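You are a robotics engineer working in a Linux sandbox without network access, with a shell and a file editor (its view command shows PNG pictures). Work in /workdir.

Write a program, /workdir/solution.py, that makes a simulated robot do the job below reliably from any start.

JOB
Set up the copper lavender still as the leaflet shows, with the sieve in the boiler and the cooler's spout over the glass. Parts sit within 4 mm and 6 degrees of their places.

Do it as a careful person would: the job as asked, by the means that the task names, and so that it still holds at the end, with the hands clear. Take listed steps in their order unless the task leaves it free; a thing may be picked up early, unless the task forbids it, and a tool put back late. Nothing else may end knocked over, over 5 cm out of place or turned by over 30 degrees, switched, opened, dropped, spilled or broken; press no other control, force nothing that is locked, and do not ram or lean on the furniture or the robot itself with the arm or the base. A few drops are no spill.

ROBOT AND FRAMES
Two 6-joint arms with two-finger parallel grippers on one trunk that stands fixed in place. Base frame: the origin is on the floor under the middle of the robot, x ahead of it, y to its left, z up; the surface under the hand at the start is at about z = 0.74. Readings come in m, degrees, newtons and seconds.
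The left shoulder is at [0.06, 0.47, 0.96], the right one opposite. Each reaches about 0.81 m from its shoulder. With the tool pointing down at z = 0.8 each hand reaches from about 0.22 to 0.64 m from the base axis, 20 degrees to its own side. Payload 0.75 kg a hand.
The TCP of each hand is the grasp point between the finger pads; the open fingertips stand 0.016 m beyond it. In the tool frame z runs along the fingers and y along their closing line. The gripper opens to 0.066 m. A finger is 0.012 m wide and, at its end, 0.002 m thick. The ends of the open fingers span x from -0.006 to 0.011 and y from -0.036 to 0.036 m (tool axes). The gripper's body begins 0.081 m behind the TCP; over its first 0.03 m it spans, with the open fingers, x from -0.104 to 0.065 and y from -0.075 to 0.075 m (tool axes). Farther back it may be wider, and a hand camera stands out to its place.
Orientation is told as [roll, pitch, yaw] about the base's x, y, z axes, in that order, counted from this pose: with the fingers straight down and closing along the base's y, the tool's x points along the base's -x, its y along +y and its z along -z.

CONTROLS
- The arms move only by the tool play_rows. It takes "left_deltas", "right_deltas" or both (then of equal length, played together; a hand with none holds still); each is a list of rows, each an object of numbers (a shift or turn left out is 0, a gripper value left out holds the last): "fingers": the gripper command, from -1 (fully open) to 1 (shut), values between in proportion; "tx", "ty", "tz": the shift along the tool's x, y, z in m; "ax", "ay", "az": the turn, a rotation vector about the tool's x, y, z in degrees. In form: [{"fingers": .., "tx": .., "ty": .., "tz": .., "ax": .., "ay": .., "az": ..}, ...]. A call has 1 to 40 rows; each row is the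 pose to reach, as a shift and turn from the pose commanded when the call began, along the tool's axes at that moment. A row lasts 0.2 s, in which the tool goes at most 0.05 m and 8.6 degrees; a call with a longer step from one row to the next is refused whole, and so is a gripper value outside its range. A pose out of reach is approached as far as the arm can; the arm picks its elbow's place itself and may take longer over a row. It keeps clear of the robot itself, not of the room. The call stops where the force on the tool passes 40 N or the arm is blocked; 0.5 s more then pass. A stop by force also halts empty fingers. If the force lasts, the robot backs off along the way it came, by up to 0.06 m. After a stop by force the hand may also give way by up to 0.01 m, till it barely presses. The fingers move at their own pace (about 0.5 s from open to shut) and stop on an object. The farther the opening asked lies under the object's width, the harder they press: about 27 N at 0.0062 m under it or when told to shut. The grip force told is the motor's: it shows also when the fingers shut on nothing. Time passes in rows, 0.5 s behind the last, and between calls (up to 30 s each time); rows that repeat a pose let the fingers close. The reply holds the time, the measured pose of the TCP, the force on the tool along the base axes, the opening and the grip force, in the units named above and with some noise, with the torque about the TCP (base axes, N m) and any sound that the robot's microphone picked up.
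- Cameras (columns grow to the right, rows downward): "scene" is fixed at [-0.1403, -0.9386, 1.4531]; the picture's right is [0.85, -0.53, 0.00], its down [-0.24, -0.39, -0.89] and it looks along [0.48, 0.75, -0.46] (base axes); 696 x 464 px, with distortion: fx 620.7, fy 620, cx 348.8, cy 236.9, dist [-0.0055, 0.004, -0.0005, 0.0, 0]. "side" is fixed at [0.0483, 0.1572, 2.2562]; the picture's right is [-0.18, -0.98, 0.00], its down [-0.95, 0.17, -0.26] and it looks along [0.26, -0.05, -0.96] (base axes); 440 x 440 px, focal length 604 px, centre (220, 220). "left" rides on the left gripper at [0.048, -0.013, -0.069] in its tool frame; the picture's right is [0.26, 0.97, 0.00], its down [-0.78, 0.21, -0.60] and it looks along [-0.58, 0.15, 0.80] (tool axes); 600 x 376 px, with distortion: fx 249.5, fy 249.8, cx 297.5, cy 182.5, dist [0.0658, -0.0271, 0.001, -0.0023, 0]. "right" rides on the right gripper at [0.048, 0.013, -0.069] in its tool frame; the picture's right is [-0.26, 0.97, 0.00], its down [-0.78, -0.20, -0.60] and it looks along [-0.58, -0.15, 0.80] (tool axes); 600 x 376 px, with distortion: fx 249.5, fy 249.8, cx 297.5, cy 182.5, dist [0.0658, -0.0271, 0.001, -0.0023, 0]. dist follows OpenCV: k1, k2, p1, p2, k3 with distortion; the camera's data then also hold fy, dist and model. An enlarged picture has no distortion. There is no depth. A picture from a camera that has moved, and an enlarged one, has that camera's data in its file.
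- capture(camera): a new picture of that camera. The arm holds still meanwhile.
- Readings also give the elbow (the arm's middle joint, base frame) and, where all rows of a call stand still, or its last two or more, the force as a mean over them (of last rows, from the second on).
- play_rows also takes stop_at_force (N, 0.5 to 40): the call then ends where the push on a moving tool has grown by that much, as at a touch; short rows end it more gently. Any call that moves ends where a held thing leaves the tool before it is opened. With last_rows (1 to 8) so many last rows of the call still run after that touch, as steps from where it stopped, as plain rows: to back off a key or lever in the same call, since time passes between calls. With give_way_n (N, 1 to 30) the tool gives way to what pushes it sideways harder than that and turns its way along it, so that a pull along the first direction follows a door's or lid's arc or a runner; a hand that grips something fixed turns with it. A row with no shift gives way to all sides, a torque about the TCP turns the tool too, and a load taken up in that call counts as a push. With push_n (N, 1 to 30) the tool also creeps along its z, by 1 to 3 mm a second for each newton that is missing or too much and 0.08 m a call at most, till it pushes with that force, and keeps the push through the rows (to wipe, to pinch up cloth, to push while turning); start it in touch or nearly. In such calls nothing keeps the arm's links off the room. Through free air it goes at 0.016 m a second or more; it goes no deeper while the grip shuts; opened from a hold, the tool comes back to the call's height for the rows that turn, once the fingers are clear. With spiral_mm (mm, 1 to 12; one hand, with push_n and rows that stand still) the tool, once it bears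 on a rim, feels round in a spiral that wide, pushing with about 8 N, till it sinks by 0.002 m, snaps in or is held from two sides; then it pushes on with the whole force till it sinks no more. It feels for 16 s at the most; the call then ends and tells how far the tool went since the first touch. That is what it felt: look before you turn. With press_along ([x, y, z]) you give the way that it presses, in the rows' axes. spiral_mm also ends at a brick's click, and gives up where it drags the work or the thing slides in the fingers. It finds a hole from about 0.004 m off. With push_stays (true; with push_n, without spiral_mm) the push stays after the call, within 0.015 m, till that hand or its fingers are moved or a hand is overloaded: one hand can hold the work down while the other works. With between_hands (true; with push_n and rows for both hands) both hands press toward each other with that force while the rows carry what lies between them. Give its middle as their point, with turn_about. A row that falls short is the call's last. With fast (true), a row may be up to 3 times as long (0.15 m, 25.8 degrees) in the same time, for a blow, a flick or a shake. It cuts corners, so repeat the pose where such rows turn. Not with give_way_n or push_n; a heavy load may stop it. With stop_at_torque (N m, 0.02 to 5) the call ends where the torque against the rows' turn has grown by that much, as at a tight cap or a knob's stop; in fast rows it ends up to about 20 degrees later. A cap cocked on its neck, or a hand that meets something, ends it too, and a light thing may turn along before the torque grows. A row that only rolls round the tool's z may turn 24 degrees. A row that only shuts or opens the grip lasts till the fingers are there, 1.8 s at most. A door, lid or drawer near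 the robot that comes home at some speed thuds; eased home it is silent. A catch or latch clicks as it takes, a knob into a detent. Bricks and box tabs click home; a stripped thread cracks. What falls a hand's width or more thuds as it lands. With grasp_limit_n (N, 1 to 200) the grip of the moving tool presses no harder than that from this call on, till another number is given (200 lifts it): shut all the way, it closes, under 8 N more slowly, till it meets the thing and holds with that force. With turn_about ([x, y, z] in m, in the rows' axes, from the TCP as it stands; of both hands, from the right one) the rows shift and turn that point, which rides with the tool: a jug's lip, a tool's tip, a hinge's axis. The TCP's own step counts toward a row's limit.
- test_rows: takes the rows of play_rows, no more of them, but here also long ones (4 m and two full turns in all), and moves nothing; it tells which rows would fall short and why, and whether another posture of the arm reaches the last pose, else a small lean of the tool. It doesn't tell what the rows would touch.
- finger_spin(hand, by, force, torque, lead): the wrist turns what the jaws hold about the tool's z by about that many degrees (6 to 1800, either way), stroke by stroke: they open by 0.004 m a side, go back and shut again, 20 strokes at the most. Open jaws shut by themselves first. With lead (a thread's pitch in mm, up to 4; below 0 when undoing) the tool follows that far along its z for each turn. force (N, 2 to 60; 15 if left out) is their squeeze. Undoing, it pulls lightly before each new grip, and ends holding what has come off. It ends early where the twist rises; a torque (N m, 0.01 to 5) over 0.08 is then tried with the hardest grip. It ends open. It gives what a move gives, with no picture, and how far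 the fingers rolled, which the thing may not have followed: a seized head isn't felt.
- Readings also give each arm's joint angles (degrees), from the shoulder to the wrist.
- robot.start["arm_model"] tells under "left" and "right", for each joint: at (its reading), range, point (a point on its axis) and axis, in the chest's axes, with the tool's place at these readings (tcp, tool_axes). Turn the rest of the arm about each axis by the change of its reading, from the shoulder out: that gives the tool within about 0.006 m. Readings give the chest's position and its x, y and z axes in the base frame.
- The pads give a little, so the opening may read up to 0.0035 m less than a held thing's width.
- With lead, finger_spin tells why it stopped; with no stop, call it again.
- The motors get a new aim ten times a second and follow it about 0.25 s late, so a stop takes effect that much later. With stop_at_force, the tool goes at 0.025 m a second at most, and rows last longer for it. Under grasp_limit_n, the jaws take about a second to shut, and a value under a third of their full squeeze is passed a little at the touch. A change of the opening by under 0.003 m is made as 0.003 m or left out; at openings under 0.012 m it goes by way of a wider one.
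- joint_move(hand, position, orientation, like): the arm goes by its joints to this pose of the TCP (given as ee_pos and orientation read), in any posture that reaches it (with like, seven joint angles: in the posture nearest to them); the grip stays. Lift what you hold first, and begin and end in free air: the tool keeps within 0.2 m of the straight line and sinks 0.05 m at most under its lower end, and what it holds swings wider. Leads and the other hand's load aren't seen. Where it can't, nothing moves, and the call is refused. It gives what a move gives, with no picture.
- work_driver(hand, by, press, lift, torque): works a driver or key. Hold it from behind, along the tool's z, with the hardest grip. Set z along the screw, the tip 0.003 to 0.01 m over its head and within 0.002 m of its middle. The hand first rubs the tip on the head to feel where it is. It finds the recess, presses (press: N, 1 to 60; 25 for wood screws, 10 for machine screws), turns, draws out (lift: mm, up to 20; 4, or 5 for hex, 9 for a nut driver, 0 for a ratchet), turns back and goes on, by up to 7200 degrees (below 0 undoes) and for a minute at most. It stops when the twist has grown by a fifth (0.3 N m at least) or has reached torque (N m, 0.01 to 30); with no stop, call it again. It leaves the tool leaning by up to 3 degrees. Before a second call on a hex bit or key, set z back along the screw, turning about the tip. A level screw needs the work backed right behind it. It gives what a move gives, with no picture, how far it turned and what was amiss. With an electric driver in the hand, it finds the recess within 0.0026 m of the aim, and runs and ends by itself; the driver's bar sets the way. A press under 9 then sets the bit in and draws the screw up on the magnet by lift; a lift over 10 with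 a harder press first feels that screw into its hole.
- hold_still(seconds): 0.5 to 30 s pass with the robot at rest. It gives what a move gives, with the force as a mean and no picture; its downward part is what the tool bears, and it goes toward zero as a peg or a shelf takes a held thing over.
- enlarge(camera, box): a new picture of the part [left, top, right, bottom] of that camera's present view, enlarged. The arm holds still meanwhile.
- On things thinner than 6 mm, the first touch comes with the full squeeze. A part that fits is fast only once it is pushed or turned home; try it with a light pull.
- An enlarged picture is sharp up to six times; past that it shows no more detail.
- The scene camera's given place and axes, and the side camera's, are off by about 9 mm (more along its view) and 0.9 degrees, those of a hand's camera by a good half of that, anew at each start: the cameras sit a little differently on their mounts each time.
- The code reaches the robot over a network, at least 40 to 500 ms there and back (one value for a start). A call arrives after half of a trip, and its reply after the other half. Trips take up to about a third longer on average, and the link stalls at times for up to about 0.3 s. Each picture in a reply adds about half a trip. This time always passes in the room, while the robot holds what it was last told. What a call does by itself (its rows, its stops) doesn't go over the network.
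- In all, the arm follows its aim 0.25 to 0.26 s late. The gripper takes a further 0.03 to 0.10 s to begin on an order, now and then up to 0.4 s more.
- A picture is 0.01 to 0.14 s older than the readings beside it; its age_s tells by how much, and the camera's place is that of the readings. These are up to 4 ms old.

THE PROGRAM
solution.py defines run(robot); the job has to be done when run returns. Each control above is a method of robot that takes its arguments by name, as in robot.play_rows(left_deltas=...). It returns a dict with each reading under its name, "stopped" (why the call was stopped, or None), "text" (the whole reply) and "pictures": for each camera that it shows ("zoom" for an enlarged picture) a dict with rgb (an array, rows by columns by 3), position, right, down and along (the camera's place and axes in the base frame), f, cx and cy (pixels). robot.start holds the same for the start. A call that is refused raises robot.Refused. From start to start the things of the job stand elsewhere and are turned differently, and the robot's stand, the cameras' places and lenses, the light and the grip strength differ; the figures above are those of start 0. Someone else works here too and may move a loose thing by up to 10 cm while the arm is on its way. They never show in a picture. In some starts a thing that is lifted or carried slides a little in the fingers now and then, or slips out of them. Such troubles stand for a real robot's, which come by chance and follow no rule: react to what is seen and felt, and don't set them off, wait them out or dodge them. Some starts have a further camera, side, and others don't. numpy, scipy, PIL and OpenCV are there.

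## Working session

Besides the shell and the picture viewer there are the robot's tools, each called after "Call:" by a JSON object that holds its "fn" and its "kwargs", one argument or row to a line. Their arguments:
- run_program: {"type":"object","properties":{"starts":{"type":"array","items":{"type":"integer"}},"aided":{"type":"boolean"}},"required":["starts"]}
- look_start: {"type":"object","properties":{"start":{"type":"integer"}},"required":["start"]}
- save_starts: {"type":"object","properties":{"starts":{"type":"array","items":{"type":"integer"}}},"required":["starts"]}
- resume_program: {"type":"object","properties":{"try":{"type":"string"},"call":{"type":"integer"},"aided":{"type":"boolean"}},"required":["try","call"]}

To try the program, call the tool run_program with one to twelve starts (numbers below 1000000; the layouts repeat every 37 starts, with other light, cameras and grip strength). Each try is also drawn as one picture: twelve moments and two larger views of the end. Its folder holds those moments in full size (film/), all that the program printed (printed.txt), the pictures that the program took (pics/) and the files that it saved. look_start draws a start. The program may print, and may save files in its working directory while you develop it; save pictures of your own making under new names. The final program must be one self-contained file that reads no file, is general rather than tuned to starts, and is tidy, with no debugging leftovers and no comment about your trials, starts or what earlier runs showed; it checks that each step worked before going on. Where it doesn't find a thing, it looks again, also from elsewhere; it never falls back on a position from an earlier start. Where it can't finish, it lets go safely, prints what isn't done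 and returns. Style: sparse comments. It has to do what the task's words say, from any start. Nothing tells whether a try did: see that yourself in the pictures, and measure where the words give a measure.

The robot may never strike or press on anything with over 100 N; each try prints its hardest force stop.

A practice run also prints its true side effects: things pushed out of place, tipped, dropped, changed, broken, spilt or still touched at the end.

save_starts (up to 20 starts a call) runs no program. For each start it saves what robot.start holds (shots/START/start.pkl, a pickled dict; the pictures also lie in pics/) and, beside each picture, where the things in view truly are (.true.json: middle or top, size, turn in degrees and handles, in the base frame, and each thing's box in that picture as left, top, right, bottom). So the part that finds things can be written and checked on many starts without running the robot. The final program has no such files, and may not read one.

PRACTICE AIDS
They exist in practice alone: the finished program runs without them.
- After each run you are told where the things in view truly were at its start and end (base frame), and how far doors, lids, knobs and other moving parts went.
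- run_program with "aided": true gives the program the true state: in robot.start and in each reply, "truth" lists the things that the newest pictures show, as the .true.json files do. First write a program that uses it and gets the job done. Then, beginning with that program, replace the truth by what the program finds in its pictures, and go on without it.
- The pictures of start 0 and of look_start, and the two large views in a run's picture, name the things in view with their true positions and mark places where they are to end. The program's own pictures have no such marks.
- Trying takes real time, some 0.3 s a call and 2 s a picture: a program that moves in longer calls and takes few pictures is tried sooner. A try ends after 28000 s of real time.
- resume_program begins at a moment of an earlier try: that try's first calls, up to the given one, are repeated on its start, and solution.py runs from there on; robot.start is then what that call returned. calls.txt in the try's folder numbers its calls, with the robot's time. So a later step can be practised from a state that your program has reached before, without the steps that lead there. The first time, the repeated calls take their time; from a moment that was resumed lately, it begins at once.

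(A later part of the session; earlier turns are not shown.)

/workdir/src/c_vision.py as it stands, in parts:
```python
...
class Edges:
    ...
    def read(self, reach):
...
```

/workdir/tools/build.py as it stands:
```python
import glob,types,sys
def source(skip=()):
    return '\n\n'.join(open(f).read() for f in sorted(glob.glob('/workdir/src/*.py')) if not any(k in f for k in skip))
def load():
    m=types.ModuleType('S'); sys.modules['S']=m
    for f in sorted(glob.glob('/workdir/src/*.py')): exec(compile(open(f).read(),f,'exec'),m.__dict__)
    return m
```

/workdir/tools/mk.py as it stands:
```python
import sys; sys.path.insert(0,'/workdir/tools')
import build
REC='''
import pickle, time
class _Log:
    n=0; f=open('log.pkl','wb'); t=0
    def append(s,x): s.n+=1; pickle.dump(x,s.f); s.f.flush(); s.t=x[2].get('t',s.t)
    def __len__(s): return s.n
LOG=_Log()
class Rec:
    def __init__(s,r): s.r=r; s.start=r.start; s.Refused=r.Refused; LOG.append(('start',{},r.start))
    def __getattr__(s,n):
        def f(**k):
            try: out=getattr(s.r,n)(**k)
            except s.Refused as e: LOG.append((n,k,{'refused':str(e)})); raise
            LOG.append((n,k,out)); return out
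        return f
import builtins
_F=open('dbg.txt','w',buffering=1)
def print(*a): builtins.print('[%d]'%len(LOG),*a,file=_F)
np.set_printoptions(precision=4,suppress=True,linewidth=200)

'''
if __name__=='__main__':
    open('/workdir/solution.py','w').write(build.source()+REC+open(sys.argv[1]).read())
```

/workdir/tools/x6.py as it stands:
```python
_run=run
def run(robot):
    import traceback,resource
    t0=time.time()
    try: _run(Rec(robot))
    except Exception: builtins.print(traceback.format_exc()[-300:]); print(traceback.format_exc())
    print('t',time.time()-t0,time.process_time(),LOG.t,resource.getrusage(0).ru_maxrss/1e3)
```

```bash
cd /workdir; cat > tools/names.py <<'E'
import sys,symtable,builtins,ast
sys.path.insert(0,'/workdir/tools')
import build
src=open(sys.argv[1]).read() if len(sys.argv)>1 else build.source()
top=symtable.symtable(src,'s','exec')
defined={s.get_name() for s in top.get_symbols() if s.is_assigned() or s.is_imported() or s.is_namespace()}
used=set()
def walk(t,path):
    for s in t.get_symbols():
        if s.is_referenced() and (s.is_global() or t is top):
            used.add(s.get_name())
            if s.get_name() not in defined and not hasattr(builtins,s.get_name()): print('undefined',s.get_name(),path)
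        if t is not top and t.get_type()=='function' and s.is_local() and not s.is_referenced() and not s.get_name().startswith(('_','.')):
            def free(c,n): return any((n in [x.get_name() for x in k.get_symbols() if x.is_free()]) or free(k,n) for k in c.get_children())
            if not free(t,s.get_name()): print('unused local',s.get_name(),path)
    for c in t.get_children(): walk(c,path+[c.get_name()])
walk(top,[])
print('unused globals',sorted(defined-used))
tree=ast.parse(src)
attrs={n.attr for n in ast.walk(tree) if isinstance(n,ast.Attribute) and isinstance(n.ctx,ast.Load)}
for c in tree.body:
    if isinstance(c,ast.ClassDef):
        for f in c.body:
            if isinstance(f,ast.FunctionDef) and f.name not in attrs and not f.name.startswith('__'): print('unused method',c.name,f.name)
st={n.attr for n in ast.walk(tree) if isinstance(n,ast.Attribute) and isinstance(n.ctx,ast.Store)}
print('stored never read',st-attrs)
for i,l in enumerate(src.split('\n')):
    if len(l)>120 and not l.endswith('#dbg'): print('long',i+1,len(l))
E
python tools/names.py; cat src/h_handle.py src/i_job.py
```

```text
unused local sharp ['Turned', '__init__']
unused local self ['Turned', 'lift']
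unused local phi ['Turned', 'pieces']
unused local at ['Pipe', '__init__']
unused local line ['Pipe', 'skin']
unused local v ['Pipe', 'skin']
unused local ys ['box']
unused local zs ['box']
unused local x ['arc']
unused local z ['arc']
unused local r ['arc']
unused local x ['leg']
unused local y ['leg']
unused local side ['finger']
unused local side ['finger_points']
unused local x0 ['finger_points']
unused local x1 ['finger_points']
unused local y0 ['finger_points']
unused local y1 ['finger_points']
unused local opening ['hand_balls']
unused local self ['View', 'sample']
unused local mine ['Edges', 'slopes']
unused local cameras ['Edges', 'slopes']
unused local scene ['fit']
unused local body ['agreement']
unused local disc ['EdgeMap', 'field']
unused local self ['Arm', 'fingers']
unused local tool ['Arm', 'fingers']
unused local but ['Cell', 'things']
unused local mark ['Cell', 'vantages']
unused local distance ['Cell', 'face']
unused local used ['Cell', 'face']
unused local marks ['Cell', 'face']
unused local things ['find_spin']
unused local views ['find_mouth']
unused local distance ['seek']
unused local radius ['seek']
unused local shape ['hand_room']
unused local cost ['all_grips']
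unused local things ['plan_twist']
unused local seat ['plan']
unused local things ['plan']
unused local things ['withdraw']
unused local Q ['withdraw']
unused local self ['Job', 'undone']
unused local target ['Job', 'review']
undefined LOG ['Job', 'move']
unused globals ['finger', 'finger_points', 'run']
stored never read {'expected', 'reach', 'worth'}
long 1273 121
long 2213 124
# ---------------------------------------------------------------- picking and putting down

def unspun(part, T, like):
    """The pose T of a part, spun about its axis to be as near to `like` as may be, if it is round."""
    return pose(T[:3, 3], swing(like[:3, 2], T[:3, 2]) @ like[:3, :3]) if part.kind.round else T


def watch(cell, arm, part, close_up=True):
    """Looks at the part, and raises Trouble if it isn't where it was thought to be."""
    cell.observe(arm, [part], (part.centre(), part.shape.radius + 0.01) if close_up else None)
    if part.misses:
        raise Change(f"the {part.name} isn't where it was")


def grasp(cell, hop, part):
    arm = hop.arm

    def aim(back):
        return unspun(part, part.T, hop.start.T) @ hop.grip @ pose(-EZ * back)

    cell.engage(arm)
    arm.set_opening(wide_for(hop.width), 0.02)
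    cell.travel(arm, aim(0.055))
    for back in (0.02, 0):
        watch(cell, arm, part)
        arm.go(aim(back), 0.06)
    watch(cell, arm, part, close_up=False)
    arm.creep(aim(0), GRIP_POINT)
    arm.reached(aim(0), GRIP_POINT)
    arm.set_opening(hop.width + 0.004)
    arm.set_opening(max(hop.width - 0.01, 0), 0.004)
    print("closed", part.name, arm.opening, arm.squeeze, (difference(aim(0), arm.tool.T, GRIP_POINT) / UNITS).round(1))  #dbg
    if not -0.0045 < arm.opening - hop.width < 0.003 or arm.opening < 0.001:
        raise Trouble(f"the fingers didn't close well on the {part.name}")
    part.T, part.parent, arm.held, part.seated = inverse(arm.tool.T) @ part.T, arm.tool, part, False
    part.T[1, 3] -= carry(part.T, carry(hop.grip, GRIP_POINT))[1]
    part.as_planned, arm.held_width = part.T, arm.opening


def pick(cell, hop, part):
    grasp(cell, hop, part)
    hop.arm.go(shifted(hop.arm.tool.T, EZ * hop.start.lift), 0.05)
    check_hold(cell, hop.arm)


def twist(cell, hop, part):
    """Turns a part in its seat till it points the right way."""
    arm = hop.arm
    grasp(cell, hop, part)
    rest = nudged(part.world(), np.r_[np.zeros(5), -misfit(cell, part)[5]])
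    try:
        for _ in range(2):
            arm.go(rest @ inverse(part.T), 0.015, free=False)
            if abs(misfit(cell, part)[5]) < DEG:
                break
    finally:
        release(cell, arm, rest)


def slip(slide, pivot):
    """The spread of a held part's pose, which mostly slides along the pads and pivots between them."""
    return np.diag(np.r_[np.array([slide, 0.7, slide]) * MM, np.array([1.5, pivot, 1.5]) * DEG] ** 2)


def check_hold(cell, arm, must_see=True):
    """Measures how the part lies in the fingers, and raises Trouble if that calls for a new plan."""
    part = arm.held
    if not arm.still_holds():
        raise Change(f"the {part.name} has slipped out")
    before, part.pivot, part.cov = part.T, carry(inverse(part.T), GRIP_POINT), slip(1.5, 2)
    views, edges = cell.observe(arm, [part], (part.centre(), part.shape.radius + 0.01))
    worth, best = evidence(edges, part), part.T
    for pivot in np.array([0, 18, -18, 36, -36, 54, -54, 72, -72, 90, -90]) * DEG:
        part.T, part.cov = nudged(before, np.r_[0, 0, 0, EY * pivot], part.pivot), slip(5, 8)
        fit([view for view in views if view.wide], [part], [part], cell.things(), rounds=2, keep=False)
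        rival = evidence(fit(views, [part], [part], cell.things(), wide=False, rounds=2, keep=False))
        if rival > worth + (0.04 if worth < 0.4 or cell.witness else 0.15):
            print("rival", pivot / DEG, "%.2f > %.2f" % (rival, worth), (difference(part.T, before, part.pivot) / UNITS).round(1))  #dbg
            worth, best = rival, part.T
        if worth > 0.4:
            break
    part.T = best if worth > 0.25 else before
    moved = difference(part.T, unspun(part, part.as_planned, part.T), part.pivot)
    part.pivot, part.misses = part.shape.centre, 0
    if worth <= 0.25 and must_see:
        raise Trouble(f"the {part.name} can't be made out in the fingers")
    if norm(moved[:3]) > 0.003 or norm(moved[3:]) > 5 * DEG:
        part.as_planned = part.T
        raise Change(f"the {part.name} has shifted in the fingers")


def put_down(cell, hop, part):
    arm, end = hop.arm, hop.end
    depth = part.kind.depth if end.deep else 0

    def aim(height):
        T = seat_of(cell, part.name) if end.is_seat else end.T
        return shifted(unspun(part, T, hop.tool_at_end @ part.T), EZ * height) @ inverse(part.T)

    def lag(height):
        return difference(arm.tool.T, aim(height), part.T[:3, 3])[2]

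    cell.travel(arm, aim(end.lift))
    if part.kind is NECK and end.is_seat:
        cell.call_witness(carry(part.world(), NECK_MARKS))
    check_hold(cell, arm, end.deep)
    above = max(depth + 0.004, end.drop)
    arm.creep(aim(end.lift), part.T[:3, 3], 0.002)
    arm.go(aim(above), 0.05)
    if end.deep:
        check_hold(cell, arm)
        arm.creep(aim(above), part.T[:3, 3])
    for height in [*np.arange(depth - 0.012, 0.008, -0.025), end.drop] if above > end.drop else []:
        arm.go(aim(height - 0.001), 0.03, free=False)
        if lag(height) > 0.0012:
            arm.go(aim(height - 0.001 - min(lag(height), 0.004)), 0.03, free=False)
        if end.deep:
            check_hold(cell, arm)
            print("down", part.name, height, (difference(arm.tool.T, aim(height), part.T[:3, 3]) / UNITS).round(1))  #dbg
            if lag(height) > 0.0045:
                raise Trouble(f"the {part.name} doesn't go in")
    print("let go", part.name, (difference(arm.tool.T, aim(end.drop), part.T[:3, 3]) / UNITS).round(1))  #dbg
    arm.reached(aim(end.drop), part.T[:3, 3])
    release(cell, arm, aim(0) @ part.T)
    # The cooler's spout may be out of sight from here, so it is confirmed by later looks.
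    if end.is_seat and part.kind is not COOLER:
        watch(cell, arm, part)
        confirm(cell, part)


def release(cell, arm, rest):
    """Lets go of the held part, which should come to lie at the pose `rest`."""
    part = arm.held
    part.T, part.parent, arm.held = part.world(), None, None
    try:
        withdraw(cell, arm)
    finally:
        part.T = rest
        part.doubt(2, 3)


def withdraw(cell, arm):
    """Opens the fingers as far as there is room, and draws them back."""
    things, start = cell.obstacles(), arm.tool.T
    openings = np.linspace(min(arm.opening + 0.005, FULL_OPENING), wide_for(arm.opening + 0.001), 6)
    for back in (0.02, 0.055):
        Q = arm.joints(between(arm.tool.T, start @ pose(-EZ * back), [0, 0.5, 1]))
        room = [arm_gap(arm, Q, w, things).min() + 0.03 * w for w in openings]
        if openings[np.argmax(room)] > arm.opening + 0.003:
            arm.set_opening(openings[np.argmax(room)], 0.005)
        arm.go(start @ pose(-EZ * back), 0.05)


def misfit(cell, part):
    T = part.world()
    return difference(T, unspun(part, seat_of(cell, part.name), T), part.pivot)


def askew(cell, part, by):
    """Whether the part is the cooler and sits in its seat, but is turned by more than `by` degrees."""
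    d = misfit(cell, part)
    sits = norm(part.T[:3, 3] - seat_of(cell, part.name)[:3, 3]) < 0.003 and angle(part.T[:3, 2], EZ) < 3 * DEG
    return part.kind is COOLER and sits and abs(d[5]) > by * DEG


def confirm(cell, part):
    """Notes whether the part sits in its seat, and returns that."""
    d = misfit(cell, part)
    part.seated = norm(d[:3]) < 0.003 and norm(d[3:]) < 4 * DEG
    print("misfit", part.name, (d / UNITS).round(1), part.seated) if norm(d[:3]) < 0.03 else None  #dbg
    if part.seated:
        part.doubt(0.6, 0.5)
    return part.seated


def over_seat(cell, part, within):
    """Whether the part is about in its seat, or above it."""
    d = part.centre() - carry(seat_of(cell, part.name), part.shape.centre)
    return norm(d[:2]) < within and d[2] > -0.01


def recover(cell):
    """Brings the working arm clear of everything, whatever it was doing."""
    arm, part = cell.busy, cell.busy.held
    if part and not arm.still_holds():
        part.T, part.parent, arm.held = part.world(), None, None
        below = shifted(part.T, -EZ * hovering(cell, part))
        part.T = seat_of(cell, part.name) if over_seat(cell, part, 0.04) else below
        part.doubt(3, 7)
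    load = carry(part.T, part.shape.skin(0.01)) if arm.held else None
    rises = np.arange(0, 0.11, 0.01)
    Q = arm.joints(shifted(arm.tool.T, np.outer(rises, EZ)))
    clear = np.minimum(arm_gap(arm, Q, arm.opening, cell.things([arm.held]), load), 0.012)
    if clear[0] < 0.012 and arm.held:
        arm.go(shifted(arm.tool.T, EZ * rises[np.argmax(np.where(Q[:, 2] > 20 * DEG, clear, -1))]), 0.04)
    elif clear[0] < 0.012:
        withdraw(cell, arm)
    for arm in cell.arms:
        if arm.adrift:
            arm.jump(shifted(arm.holding_pose(), arm.shoulder))
# ---------------------------------------------------------------- the job

MOST_TROUBLES = 14


class Job:
    """Works through the parts in the leaflet's order, one move at a time."""

    def __init__(self, robot):
        self.cell, self.mishaps = Cell(robot), (Trouble, robot.Refused, np.linalg.LinAlgError)
        self.moves, self.troubles = collections.Counter(), collections.Counter()
        self.aside, self.fumbles = False, 0

    def undone(self):
        return [n for n in KIT if n not in self.cell.parts or not self.cell.parts[n].seated]

    def review(self):
        """Looks the still over from three sides. Parts that seem to be off count as undone again."""
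        cell = self.cell
        parts = [part for part in cell.parts.values() if part.seated]
        target = np.mean([part.centre() for part in parts], 0)
        for part in parts:
            part.doubt(1.5, 2)
        edges = [e for _ in range(3) for e in scan(cell, target, 0.33, 0.14, parts)[1]]
        for part in parts:
            support, count = agreement(edges, part)
            part.seated = confirm(cell, part) and (count < 60 or support > LOST)
            part.misses = 0

    def straighten(self, part):
        """Turns the cooler in its seat if it needs that. Returns whether it did."""
        if not askew(self.cell, part, 2.5 if self.moves[part.name] < 5 else 3.5):
            return False
        hop = plan_twist(self.cell, part)
        print("===== twist", (misfit(self.cell, part) / UNITS).round(1), hop.total)  #dbg
        if not np.isfinite(hop.total):
            return False
        self.moves[part.name] += 1
        with hop.arm.trying(part.T @ hop.grip):
            twist(self.cell, hop, part)
        return True

    def choose(self):
        """The part to pick next, and whether it is only to be put aside. None if it need not be picked."""
        cell = self.cell
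        if len(cell.parts) < len(KIT):
            survey(cell)
        if any(part.seated and part.misses > 1 for part in cell.parts.values()):
            self.review()
        name, *later = self.undone()
        for other in later:
            if cell.parts[other].misses:
                inspect(cell, other)
        part, top = inspect(cell, name), name
        if self.straighten(part) or confirm(cell, part):
            return None, False
        while top in ABOVE and over_seat(cell, cell.parts[ABOVE[top]], 0.02):
            top = ABOVE[top]
        if top == name:
            top = next((n for n in later if not self.moves[n] and hemmed_in(cell, cell.parts[n])), name)
        return (part, False) if top == name else (inspect(cell, top), True)

    def move(self):
        cell = self.cell
        part = cell.busy.held
        if part:
            self.fumbles += 1
            hop = plan(cell, part, self.aside, 2.5 * max(self.fumbles - 2, 0))
        else:
            part, self.aside = self.choose()
            if part is None:
                return
            self.moves[part.name] += 1
            print("=====", part.name, "aside" * self.aside, LOG.t)  #dbg
            self.fumbles, hop = 0, plan(cell, part, self.aside)
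            with hop.arm.trying(part.T @ hop.grip):
                pick(cell, hop, part)
        with hop.arm.trying(hop.tool_at_end):
            put_down(cell, hop, part)

    def attempt(self, step):
        """Does the step. Where it goes wrong, says so and gets clear. Returns whether it went well."""
        try:
            step()
            return True
        except self.mishaps as mishap:
            print(mishap)
        for _ in range(2):
            try:
                recover(self.cell)
                break
            except self.mishaps as mishap:
                print(mishap)
        return False

    def assemble(self):
        """Returns whether the still stands complete."""
        if not any(self.attempt(self.cell.start) for _ in range(2)):
            return False
        for _ in range(4):
            while self.undone():
                name = self.undone()[0]
                if not self.attempt(self.move):
                    self.troubles[name] += 1 if len(self.cell.parts) == len(KIT) else 5
                if self.troubles[name] > MOST_TROUBLES or self.moves[name] > MOST_TROUBLES:
                    return False
            if self.attempt(self.review) and not self.undone():
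                return True
        return False

    def lay_down(self):
        """Sets down what is still held: at a free spot if it can, else straight below."""
        cell, arm = self.cell, self.cell.busy
        for _ in range(3):
            if arm.held:
                self.attempt(lambda: put_down(cell, plan(cell, arm.held, True), arm.held))
        if arm.held:
            part = arm.held
            falls = np.arange(0, 0.4, 0.003)
            skin = carry(shifted(part.world(), -np.outer(falls, EZ)), part.shape.skin(0.01))
            arm.go(shifted(arm.tool.T, -EZ * falls[np.argmax(gap(skin, 0, cell.things([part])) < 0.002)]), 0.04, free=False)
            release(cell, arm, part.world())

    def park(self):
        self.cell.travel(self.cell.busy, self.cell.parking(self.cell.busy))


def run(robot):
    job = Job(robot)
    done = job.assemble()
    job.attempt(job.lay_down)
    job.attempt(job.park)
    print("The still is set up." if done else "Not done: " + (", ".join(job.undone()) or "the last check"))
```

```bash
cd /workdir; cp -r src bak/src_017; python tools/mk.py tools/x6.py; python -c "import ast;ast.parse(open('solution.py').read())"; grep -n "def finger\b\|def finger(\|finger_points\|expected\|\.reach\b\|\.worth\b" src/*.py
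```

```text
src/b_shapes.py:135:def finger(side):
src/b_shapes.py:142:def finger_points(side):
src/b_shapes.py:153:FINGER_BALLS = {side: finger_points(side) for side in (-1, 1)}
src/c_vision.py:135:        self.expected = len(keep)
src/c_vision.py:156:        self.reach = reach = int(reach)
src/f_locate.py:139:                part.worth = worth  #dbg
```

Call:
{"fn": "run_program", "kwargs": {
  "starts": [1,13,14,17,19,20,21,22,23,24]
}}

```text
start 1: the program ran to its end; ended at 951 s after 581 calls; force stops 0; side effects: none; picture: runs/017_start1/film.png
truly, at the start (base frame, m): spirit burner middle [0.379, 0.056, 0.765], turned 66.0 degrees; boiler middle [0.645, 0.205, 0.784], turned -90.0 degrees; sieve middle [0.401, -0.033, 0.769], turned 10.0 degrees; column middle [0.574, 0.115, 0.775], turned -84.0 degrees; onion head middle [0.528, 0.246, 0.782], turned -58.0 degrees; cooler middle [0.568, -0.269, 0.788], turned -36.0 degrees; cooling coil middle [0.683, -0.159, 0.799], turned 146.0 degrees; swan neck middle [0.598, -0.36, 0.802], turned -180.0 degrees; thermometer middle [0.386, -0.343, 0.753], turned -115.0 degrees; collecting glass middle [0.34, -0.248, 0.764], turned 97.0 degrees; still stand middle [0.56, -0.07, 0.795], turned -90.0 degrees; lavender still board middle [0.55, -0.07, 0.772], turned -90.0 degrees
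truly, at the end (base frame, m): spirit burner middle [0.579, -0.005, 0.785], turned -14.0 degrees; boiler middle [0.578, -0.005, 0.846], turned -91.0 degrees; sieve middle [0.579, -0.005, 0.881], turned -28.0 degrees; column middle [0.579, -0.005, 0.893], turned -113.0 degrees; onion head middle [0.578, -0.006, 0.938], turned -27.0 degrees; cooler middle [0.565, -0.141, 0.868], turned -90.0 degrees; cooling coil middle [0.578, -0.142, 0.883], turned 43.0 degrees; swan neck middle [0.578, -0.074, 0.966], turned -90.0 degrees; thermometer middle [0.578, -0.035, 1.013], turned 136.0 degrees; collecting glass middle [0.52, -0.14, 0.792], turned 87.0 degrees
truly, parts that move: brown carton back top flap turns from 90 (shut) to 0 (open) degrees: 0 at the start, 0 to 0 on the way, 0 at the end; brown carton front top flap turns from 90 (shut) to 0 (open) degrees: 0 at the start, 0 to 0 on the way, 0 at the end; brown carton left top flap turns from 90 (shut) to 0 (open) degrees: 0 at the start, 0 to 0 on the way, 0 at the end

start 13: the program ran to its end; ended at 834 s after 529 calls; force stops 0; side effects: none; picture: runs/017_start13/film.png
truly, at the start (base frame, m): spirit burner middle [0.373, -0.002, 0.763], turned 58.0 degrees; boiler middle [0.655, 0.26, 0.784], turned -173.0 degrees; sieve middle [0.368, 0.275, 0.763], turned 115.0 degrees; column middle [0.548, 0.203, 0.775], turned 64.0 degrees; onion head middle [0.526, 0.315, 0.782], turned 23.0 degrees; cooler middle [0.633, -0.241, 0.788], turned 34.0 degrees; cooling coil middle [0.545, -0.21, 0.799], turned -90.0 degrees; swan neck middle [0.597, -0.31, 0.802], turned 180.0 degrees; thermometer middle [0.47, -0.274, 0.765], turned -123.0 degrees; collecting glass middle [0.447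, -0.043, 0.776], turned -33.0 degrees; still stand middle [0.56, -0.02, 0.795], turned -90.0 degrees; lavender still board middle [0.55, -0.02, 0.772], turned -90.0 degrees
truly, at the end (base frame, m): spirit burner middle [0.578, 0.045, 0.785], turned 112.0 degrees; boiler middle [0.578, 0.044, 0.846], turned 166.0 degrees; sieve middle [0.578, 0.044, 0.881], turned 23.0 degrees; column middle [0.579, 0.045, 0.893], turned 23.0 degrees; onion head middle [0.578, 0.045, 0.938], turned 43.0 degrees; cooler middle [0.564, -0.09, 0.868], turned -89.0 degrees; cooling coil middle [0.578, -0.09, 0.883], turned -110.0 degrees; swan neck middle [0.577, -0.023, 0.966], turned -90.0 degrees; thermometer middle [0.577, 0.015, 1.013], turned -138.0 degrees; collecting glass middle [0.521, -0.09, 0.792], turned -39.0 degrees
truly, parts that move: brown carton left top flap turns from 90 (shut) to 0 (open) degrees: 0 at the start, 0 to 0 on the way, 0 at the end; brown carton front top flap turns from 90 (shut) to 0 (open) degrees: 0 at the start, 0 to 0 on the way, 0 at the end; brown carton back top flap turns from 90 (shut) to 0 (open) degrees: 0 at the start, 0 to 0 on the way, 0 at the end

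start 14: the program ran to its end; ended at 777 s after 495 calls; force stops 0; side effects: none; picture: runs/017_start14/film.png
truly, at the start (base frame, m): spirit burner middle [0.371, 0.125, 0.763], turned 152.0 degrees; boiler middle [0.632, 0.285, 0.784], turned 75.0 degrees; sieve middle [0.449, 0.159, 0.769], turned -65.0 degrees; column middle [0.64, 0.154, 0.775], turned 180.0 degrees; onion head middle [0.428, 0.34, 0.776], turned 26.0 degrees; cooler middle [0.647, -0.21, 0.788], turned -90.0 degrees; cooling coil middle [0.545, -0.258, 0.799], turned 137.0 degrees; swan neck middle [0.597, -0.31, 0.802], turned 180.0 degrees; thermometer middle [0.378, -0.014, 0.753], turned -1.0 degrees; collecting glass middle [0.358, -0.182, 0.764], turned -58.0 degrees; still stand middle [0.56, -0.02, 0.795], turned -90.0 degrees; lavender still board middle [0.55, -0.02, 0.772], turned -90.0 degrees
truly, at the end (base frame, m): spirit burner middle [0.579, 0.044, 0.785], turned -121.0 degrees; boiler middle [0.579, 0.044, 0.846], turned 52.0 degrees; sieve middle [0.579, 0.044, 0.881], turned -103.0 degrees; column middle [0.58, 0.044, 0.893], turned 169.0 degrees; onion head middle [0.581, 0.043, 0.938], turned -63.0 degrees; cooler middle [0.566, -0.09, 0.868], turned -91.0 degrees; cooling coil middle [0.58, -0.091, 0.883], turned 131.0 degrees; swan neck middle [0.58, -0.023, 0.966], turned -90.0 degrees; thermometer middle [0.58, 0.015, 1.013], turned -16.0 degrees; collecting glass middle [0.521, -0.089, 0.792], turned -68.0 degrees
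truly, parts that move: brown carton front top flap turns from 90 (shut) to 0 (open) degrees: 0 at the start, 0 to 0 on the way, 0 at the end; brown carton left top flap turns from 90 (shut) to 0 (open) degrees: 0 at the start, 0 to 0 on the way, 0 at the end; brown carton back top flap turns from 90 (shut) to 0 (open) degrees: 0 at the start, 0 to 0 on the way, 0 at the end

start 17: the program ran to its end; ended at 896 s after 461 calls; force stops 0; side effects: none; picture: runs/017_start17/film.png
truly, at the start (base frame, m): spirit burner middle [0.368, 0.116, 0.762], turned 65.0 degrees; boiler middle [0.635, 0.304, 0.784], turned -4.0 degrees; sieve middle [0.44, -0.015, 0.769], turned -138.0 degrees; column middle [0.631, 0.179, 0.775], turned -27.0 degrees; onion head middle [0.53, 0.255, 0.782], turned -90.0 degrees; cooler middle [0.647, -0.21, 0.788], turned -90.0 degrees; cooling coil middle [0.534, -0.407, 0.761], turned 180.0 degrees; swan neck middle [0.597, -0.31, 0.802], turned 180.0 degrees; thermometer middle [0.347, -0.153, 0.753], turned 25.0 degrees; collecting glass middle [0.346, -0.063, 0.764], turned 46.0 degrees; still stand middle [0.56, -0.02, 0.795], turned -90.0 degrees; lavender still board middle [0.55, -0.02, 0.772], turned -90.0 degrees
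truly, at the end (base frame, m): spirit burner middle [0.579, 0.045, 0.785], turned 143.0 degrees; boiler middle [0.579, 0.045, 0.846], turned -25.0 degrees; sieve middle [0.578, 0.045, 0.881], turned -130.0 degrees; column middle [0.578, 0.045, 0.893], turned -38.0 degrees; onion head middle [0.578, 0.045, 0.938], turned -57.0 degrees; cooler middle [0.565, -0.09, 0.868], turned -88.0 degrees; cooling coil middle [0.579, -0.089, 0.883], turned -32.0 degrees; swan neck middle [0.579, -0.022, 0.966], turned -89.0 degrees; thermometer middle [0.579, 0.016, 1.013], turned 50.0 degrees; collecting glass middle [0.521, -0.089, 0.792], turned 30.0 degrees
truly, parts that move: brown carton back top flap turns from 90 (shut) to 0 (open) degrees: 0 at the start, 0 to 0 on the way, 0 at the end; brown carton front top flap turns from 90 (shut) to 0 (open) degrees: 0 at the start, 0 to 0 on the way, 0 at the end; brown carton left top flap turns from 90 (shut) to 0 (open) degrees: 0 at the start, 0 to 0 on the way, 0 at the end

start 19: the program ran to its end; ended at 810 s after 464 calls; force stops 0; side effects: none; picture: runs/017_start19/film.png
truly, at the start (base frame, m): spirit burner middle [0.347, -0.07, 0.757], turned 159.0 degrees; boiler middle [0.376, 0.325, 0.781], turned 130.0 degrees; sieve middle [0.438, 0.068, 0.769], turned -60.0 degrees; column middle [0.59, 0.163, 0.775], turned -90.0 degrees; onion head middle [0.569, 0.298, 0.782], turned 18.0 degrees; cooler middle [0.647, -0.21, 0.788], turned -90.0 degrees; cooling coil middle [0.552, -0.254, 0.799], turned -60.0 degrees; swan neck middle [0.597, -0.31, 0.802], turned 180.0 degrees; thermometer middle [0.354, -0.284, 0.753], turned -116.0 degrees; collecting glass middle [0.433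, -0.269, 0.776], turned -175.0 degrees; still stand middle [0.56, -0.02, 0.795], turned -90.0 degrees; lavender still board middle [0.55, -0.02, 0.772], turned -90.0 degrees
truly, at the end (base frame, m): spirit burner middle [0.578, 0.045, 0.785], turned 177.0 degrees; boiler middle [0.578, 0.045, 0.846], turned -157.0 degrees; column middle [0.579, 0.045, 0.893], turned -99.0 degrees; onion head middle [0.579, 0.045, 0.938], turned 32.0 degrees; cooler middle [0.566, -0.09, 0.868], turned -90.0 degrees; cooling coil middle [0.579, -0.089, 0.883], turned -68.0 degrees; swan neck middle [0.58, -0.021, 0.966], turned -90.0 degrees; thermometer middle [0.579, 0.016, 1.013], turned -20.0 degrees; collecting glass middle [0.52, -0.09, 0.792], turned -171.0 degrees
truly, parts that move: brown carton back top flap turns from 90 (shut) to 0 (open) degrees: 0 at the start, 0 to 0 on the way, 0 at the end; brown carton left top flap turns from 90 (shut) to 0 (open) degrees: 0 at the start, 0 to 0 on the way, 0 at the end

start 20: the program ran to its end; ended at 777 s after 505 calls; force stops 0; side effects: none; picture: runs/017_start20/film.png
truly, at the start (base frame, m): spirit burner middle [0.45, 0.151, 0.769], turned -146.0 degrees; boiler middle [0.655, 0.261, 0.784], turned 105.0 degrees; sieve middle [0.344, 0.226, 0.757], turned 158.0 degrees; column middle [0.553, 0.106, 0.775], turned -175.0 degrees; onion head middle [0.503, 0.268, 0.782], turned -87.0 degrees; cooler middle [0.613, -0.301, 0.788], turned 79.0 degrees; cooling coil middle [0.419, -0.465, 0.761], turned -180.0 degrees; swan neck middle [0.597, -0.36, 0.802], turned 180.0 degrees; thermometer middle [0.335, -0.063, 0.753], turned 17.0 degrees; collecting glass middle [0.425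, -0.154, 0.776], turned 44.0 degrees; still stand middle [0.56, -0.07, 0.795], turned -90.0 degrees; lavender still board middle [0.55, -0.07, 0.772], turned -90.0 degrees
truly, at the end (base frame, m): spirit burner middle [0.578, -0.005, 0.785], turned 179.0 degrees; boiler middle [0.579, -0.006, 0.846], turned 104.0 degrees; sieve middle [0.579, -0.006, 0.881], turned -142.0 degrees; column middle [0.578, -0.006, 0.893], turned -167.0 degrees; onion head middle [0.578, -0.006, 0.938], turned -55.0 degrees; cooler middle [0.566, -0.14, 0.868], turned -89.0 degrees; cooling coil middle [0.579, -0.14, 0.883], turned -116.0 degrees; swan neck middle [0.579, -0.072, 0.966], turned -90.0 degrees; thermometer middle [0.58, -0.035, 1.013], turned -6.0 degrees; collecting glass middle [0.52, -0.14, 0.792], turned 38.0 degrees
truly, parts that move: brown carton left top flap turns from 90 (shut) to 0 (open) degrees: 0 at the start, 0 to 0 on the way, 0 at the end; brown carton front top flap turns from 90 (shut) to 0 (open) degrees: 0 at the start, 0 to 0 on the way, 0 at the end; brown carton back top flap turns from 90 (shut) to 0 (open) degrees: 0 at the start, 0 to 0 on the way, 0 at the end

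start 21: the program ran to its end; ended at 851 s after 518 calls; force stops 0; side effects: none; picture: runs/017_start21/film.png
truly, at the start (base frame, m): spirit burner middle [0.428, -0.139, 0.769], turned 66.0 degrees; boiler middle [0.645, 0.255, 0.784], turned -90.0 degrees; sieve middle [0.403, 0.194, 0.769], turned 108.0 degrees; column middle [0.59, 0.163, 0.775], turned -90.0 degrees; onion head middle [0.535, 0.239, 0.782], turned 6.0 degrees; cooler middle [0.647, -0.21, 0.788], turned -90.0 degrees; cooling coil middle [0.542, -0.413, 0.761], turned -3.0 degrees; swan neck middle [0.598, -0.31, 0.802], turned -180.0 degrees; thermometer middle [0.383, -0.273, 0.753], turned -31.0 degrees; collecting glass middle [0.401, -0.054, 0.776], turned 73.0 degrees; still stand middle [0.56, -0.02, 0.795], turned -90.0 degrees; lavender still board middle [0.55, -0.02, 0.772], turned -90.0 degrees
truly, at the end (base frame, m): spirit burner middle [0.579, 0.045, 0.785], turned 88.0 degrees; boiler middle [0.579, 0.045, 0.846], turned -106.0 degrees; sieve middle [0.579, 0.044, 0.881], turned 147.0 degrees; column middle [0.58, 0.044, 0.893], turned -95.0 degrees; onion head middle [0.58, 0.044, 0.938], turned 19.0 degrees; cooler middle [0.566, -0.09, 0.868], turned -89.0 degrees; cooling coil middle [0.58, -0.09, 0.883], turned 132.0 degrees; swan neck middle [0.58, -0.022, 0.966], turned -89.0 degrees; thermometer middle [0.579, 0.015, 1.013], turned -153.0 degrees; collecting glass middle [0.521, -0.089, 0.792], turned 63.0 degrees
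truly, parts that move: brown carton left top flap turns from 90 (shut) to 0 (open) degrees: 0 at the start, 0 to 0 on the way, 0 at the end; brown carton front top flap turns from 90 (shut) to 0 (open) degrees: 0 at the start, 0 to 0 on the way, 0 at the end; brown carton back top flap turns from 90 (shut) to 0 (open) degrees: 0 at the start, 0 to 0 on the way, 0 at the end

start 22: the program ran to its end; ended at 862 s after 479 calls; force stops 0; side effects: none; picture: runs/017_start22/film.png
truly, at the start (base frame, m): spirit burner middle [0.367, 0.354, 0.757], turned 154.0 degrees; boiler middle [0.655, 0.388, 0.78], turned -90.0 degrees; sieve middle [0.407, 0.125, 0.769], turned 11.0 degrees; column middle [0.64, 0.21, 0.775], turned -172.0 degrees; onion head middle [0.53, 0.305, 0.782], turned -90.0 degrees; cooler middle [0.647, -0.16, 0.788], turned -90.0 degrees; cooling coil middle [0.542, -0.192, 0.799], turned -150.0 degrees; swan neck middle [0.598, -0.26, 0.802], turned -180.0 degrees; thermometer middle [0.415, 0.052, 0.765], turned -160.0 degrees; collecting glass middle [0.445, -0.037, 0.776], turned -37.0 degrees; still stand middle [0.56, 0.03, 0.795], turned -90.0 degrees
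truly, at the end (base frame, m): spirit burner middle [0.578, 0.095, 0.785], turned -175.0 degrees; boiler middle [0.578, 0.094, 0.846], turned -137.0 degrees; sieve middle [0.579, 0.094, 0.881], turned 32.0 degrees; column middle [0.579, 0.093, 0.893], turned 176.0 degrees; onion head middle [0.579, 0.094, 0.938], turned -85.0 degrees; cooler middle [0.566, -0.04, 0.868], turned -90.0 degrees; cooling coil middle [0.58, -0.04, 0.883], turned -172.0 degrees; swan neck middle [0.58, 0.028, 0.966], turned -90.0 degrees; thermometer middle [0.581, 0.065, 1.013], turned 178.0 degrees; collecting glass middle [0.521, -0.039, 0.792], turned -46.0 degrees
truly, parts that move: brown carton back top flap turns from 90 (shut) to 0 (open) degrees: 0 at the start, 0 to 0 on the way, 0 at the end; brown carton left top flap turns from 90 (shut) to 0 (open) degrees: 0 at the start, 0 to 0 on the way, 0 at the end

start 23: the program ran to its end; ended at 872 s after 547 calls; force stops 0; side effects: none; picture: runs/017_start23/film.png
truly, at the start (base frame, m): spirit burner middle [0.376, -0.123, 0.764], turned 105.0 degrees; boiler middle [0.639, 0.289, 0.784], turned -78.0 degrees; sieve middle [0.366, 0.241, 0.757], turned -26.0 degrees; column middle [0.64, 0.163, 0.775], turned 167.0 degrees; onion head middle [0.532, 0.187, 0.782], turned 18.0 degrees; cooler middle [0.625, -0.228, 0.788], turned 45.0 degrees; cooling coil middle [0.545, -0.21, 0.799], turned -90.0 degrees; swan neck middle [0.597, -0.31, 0.802], turned 180.0 degrees; thermometer middle [0.419, -0.337, 0.765], turned 92.0 degrees; collecting glass middle [0.462, -0.239, 0.776], turned -58.0 degrees; still stand middle [0.56, -0.02, 0.795], turned -90.0 degrees; lavender still board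 middle [0.55, -0.02, 0.772], turned -90.0 degrees
truly, at the end (base frame, m): spirit burner middle [0.578, 0.044, 0.785], turned 157.0 degrees; boiler middle [0.579, 0.044, 0.846], turned -110.0 degrees; sieve middle [0.58, 0.044, 0.881], turned -64.0 degrees; column middle [0.579, 0.045, 0.893], turned 153.0 degrees; onion head middle [0.579, 0.044, 0.938], turned 44.0 degrees; cooler middle [0.566, -0.09, 0.868], turned -89.0 degrees; cooling coil middle [0.58, -0.09, 0.883], turned -84.0 degrees; swan neck middle [0.581, -0.023, 0.966], turned -90.0 degrees; thermometer middle [0.58, 0.015, 1.013], turned 41.0 degrees; collecting glass middle [0.521, -0.09, 0.792], turned -55.0 degrees
truly, parts that move: brown carton back top flap turns from 90 (shut) to 0 (open) degrees: 0 at the start, 0 to 0 on the way, 0 at the end; brown carton front top flap turns from 90 (shut) to 0 (open) degrees: 0 at the start, 0 to 0 on the way, 0 at the end; brown carton left top flap turns from 90 (shut) to 0 (open) degrees: 0 at the start, 0 to 0 on the way, 0 at the end

start 24: the program ran to its end; ended at 838 s after 444 calls; force stops 0; side effects: none; picture: runs/017_start24/film.png
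truly, at the start (base frame, m): spirit burner middle [0.399, 0.121, 0.769], turned -132.0 degrees; boiler middle [0.645, 0.255, 0.784], turned -90.0 degrees; sieve middle [0.4, 0.262, 0.769], turned -110.0 degrees; column middle [0.638, 0.155, 0.775], turned 101.0 degrees; onion head middle [0.53, 0.255, 0.782], turned -90.0 degrees; cooler middle [0.653, -0.258, 0.788], turned -86.0 degrees; cooling coil middle [0.407, -0.411, 0.761], turned 178.0 degrees; swan neck middle [0.597, -0.31, 0.802], turned 180.0 degrees; thermometer middle [0.492, -0.224, 0.765], turned -72.0 degrees; collecting glass middle [0.423, -0.03, 0.776], turned -40.0 degrees; still stand middle [0.56, -0.02, 0.795], turned -90.0 degrees
truly, at the end (base frame, m): spirit burner middle [0.579, 0.045, 0.785], turned -114.0 degrees; boiler middle [0.579, 0.045, 0.846], turned -116.0 degrees; sieve middle [0.58, 0.044, 0.881], turned -165.0 degrees; column middle [0.578, 0.045, 0.893], turned 94.0 degrees; onion head middle [0.578, 0.046, 0.938], turned -61.0 degrees; cooler middle [0.565, -0.089, 0.868], turned -91.0 degrees; cooling coil middle [0.579, -0.088, 0.883], turned -68.0 degrees; swan neck middle [0.579, -0.02, 0.966], turned -89.0 degrees; thermometer middle [0.579, 0.017, 1.013], turned 0.0 degrees; collecting glass middle [0.521, -0.089, 0.792], turned -48.0 degrees
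truly, parts that move: brown carton front top flap turns from 90 (shut) to 0 (open) degrees: 0 at the start, 0 to 0 on the way, 0 at the end; brown carton left top flap turns from 90 (shut) to 0 (open) degrees: 0 at the start, 0 to 0 on the way, 0 at the end; brown carton back top flap turns from 90 (shut) to 0 (open) degrees: 0 at the start, 0 to 0 on the way, 0 at the end; brown carton right top flap turns from 90 (shut) to 0 (open) degrees: -0 at the start, -0 to -0 on the way, -0 at the end
```

```bash
cd /workdir; for s in 1 13 14 17 19 20 21 22 23 24; do echo "--- $s"; grep -v 'observe\|mount\|stand \[\|support\|let go\| down [a-z]\|witness\|closed\|misfit\|=====\|rival\|plan\|found' runs/017_start$s/dbg.txt | cut -c1-150 | head -30; done; grep -n "sieve" runs/017_start19/dbg.txt | grep "misfit\|let go\|=====" ; grep -n "twist" runs/017_start*/dbg.txt
```

```text
--- 1
[351] the right arm stopped: stopped in row 12 (right hand): the held thing left the tool; the commanded pose is now the measured one
[389] the cooling coil has shifted in the fingers
[433] the right arm stopped: stopped in row 7 (right hand): the held thing left the tool; the commanded pose is now the measured one
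[582] The still is set up.
[582] t 1065.1140525341034 97.608925876 950.8 271.616
--- 13
[197] the sieve isn't where it was
[530] The still is set up.
[530] t 952.0033514499664 101.690860258 833.8 292.976
--- 14
[496] The still is set up.
[496] t 903.2495050430298 83.74199196 776.8 223.232
--- 17
[343] the cooling coil can't be made out in the fingers
[462] The still is set up.
[462] t 978.1327176094055 70.517169767 895.9 212.528
--- 19
[189] the sieve has shifted in the fingers
[465] The still is set up.
[465] t 889.5785188674927 70.617564831 809.4 208.1
--- 20
[506] The still is set up.
[506] t 912.9484505653381 84.348818622 777.0 216.788
--- 21
[68] the left arm stopped: stopped in row 4 (left hand): the held thing left the tool; the commanded pose is now the measured one
[333] the cooler isn't where it was
[519] The still is set up.
[519] t 973.0172252655029 91.137393127 850.6 221.32
--- 22
[169] the sieve isn't where it was
[202] the sieve has shifted in the fingers
[480] The still is set up.
[480] t 992.5442364215851 82.792330036 862.0 207.828
--- 23
[548] The still is set up.
[548] t 1026.7172634601593 100.16434455 872.3 226.108
--- 24
[445] The still is set up.
[445] t 974.2864971160889 73.961777743 837.9 216.52
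78:[170] ===== sieve  306.5
92:[199] let go sieve [-0.3 -0.8  0.5  0.   0.1  0. ]
94:[205] misfit sieve [-0.2 -0.8  0.5  0.3  0.1  0. ] True
213:[464] misfit sieve [-0.5 -0.8  1.   0.2  0.   0. ] True
runs/017_start23/dbg.txt:156:[356] ===== twist [ 0.7 -1.5  0.3 -0.  -0.1  4.6] 0.23290394826950145
runs/017_start23/dbg.txt:164:[380] ===== twist [ 0.7 -0.4  0.4  0.2 -0.   3.8] 0.23604312920909404
```

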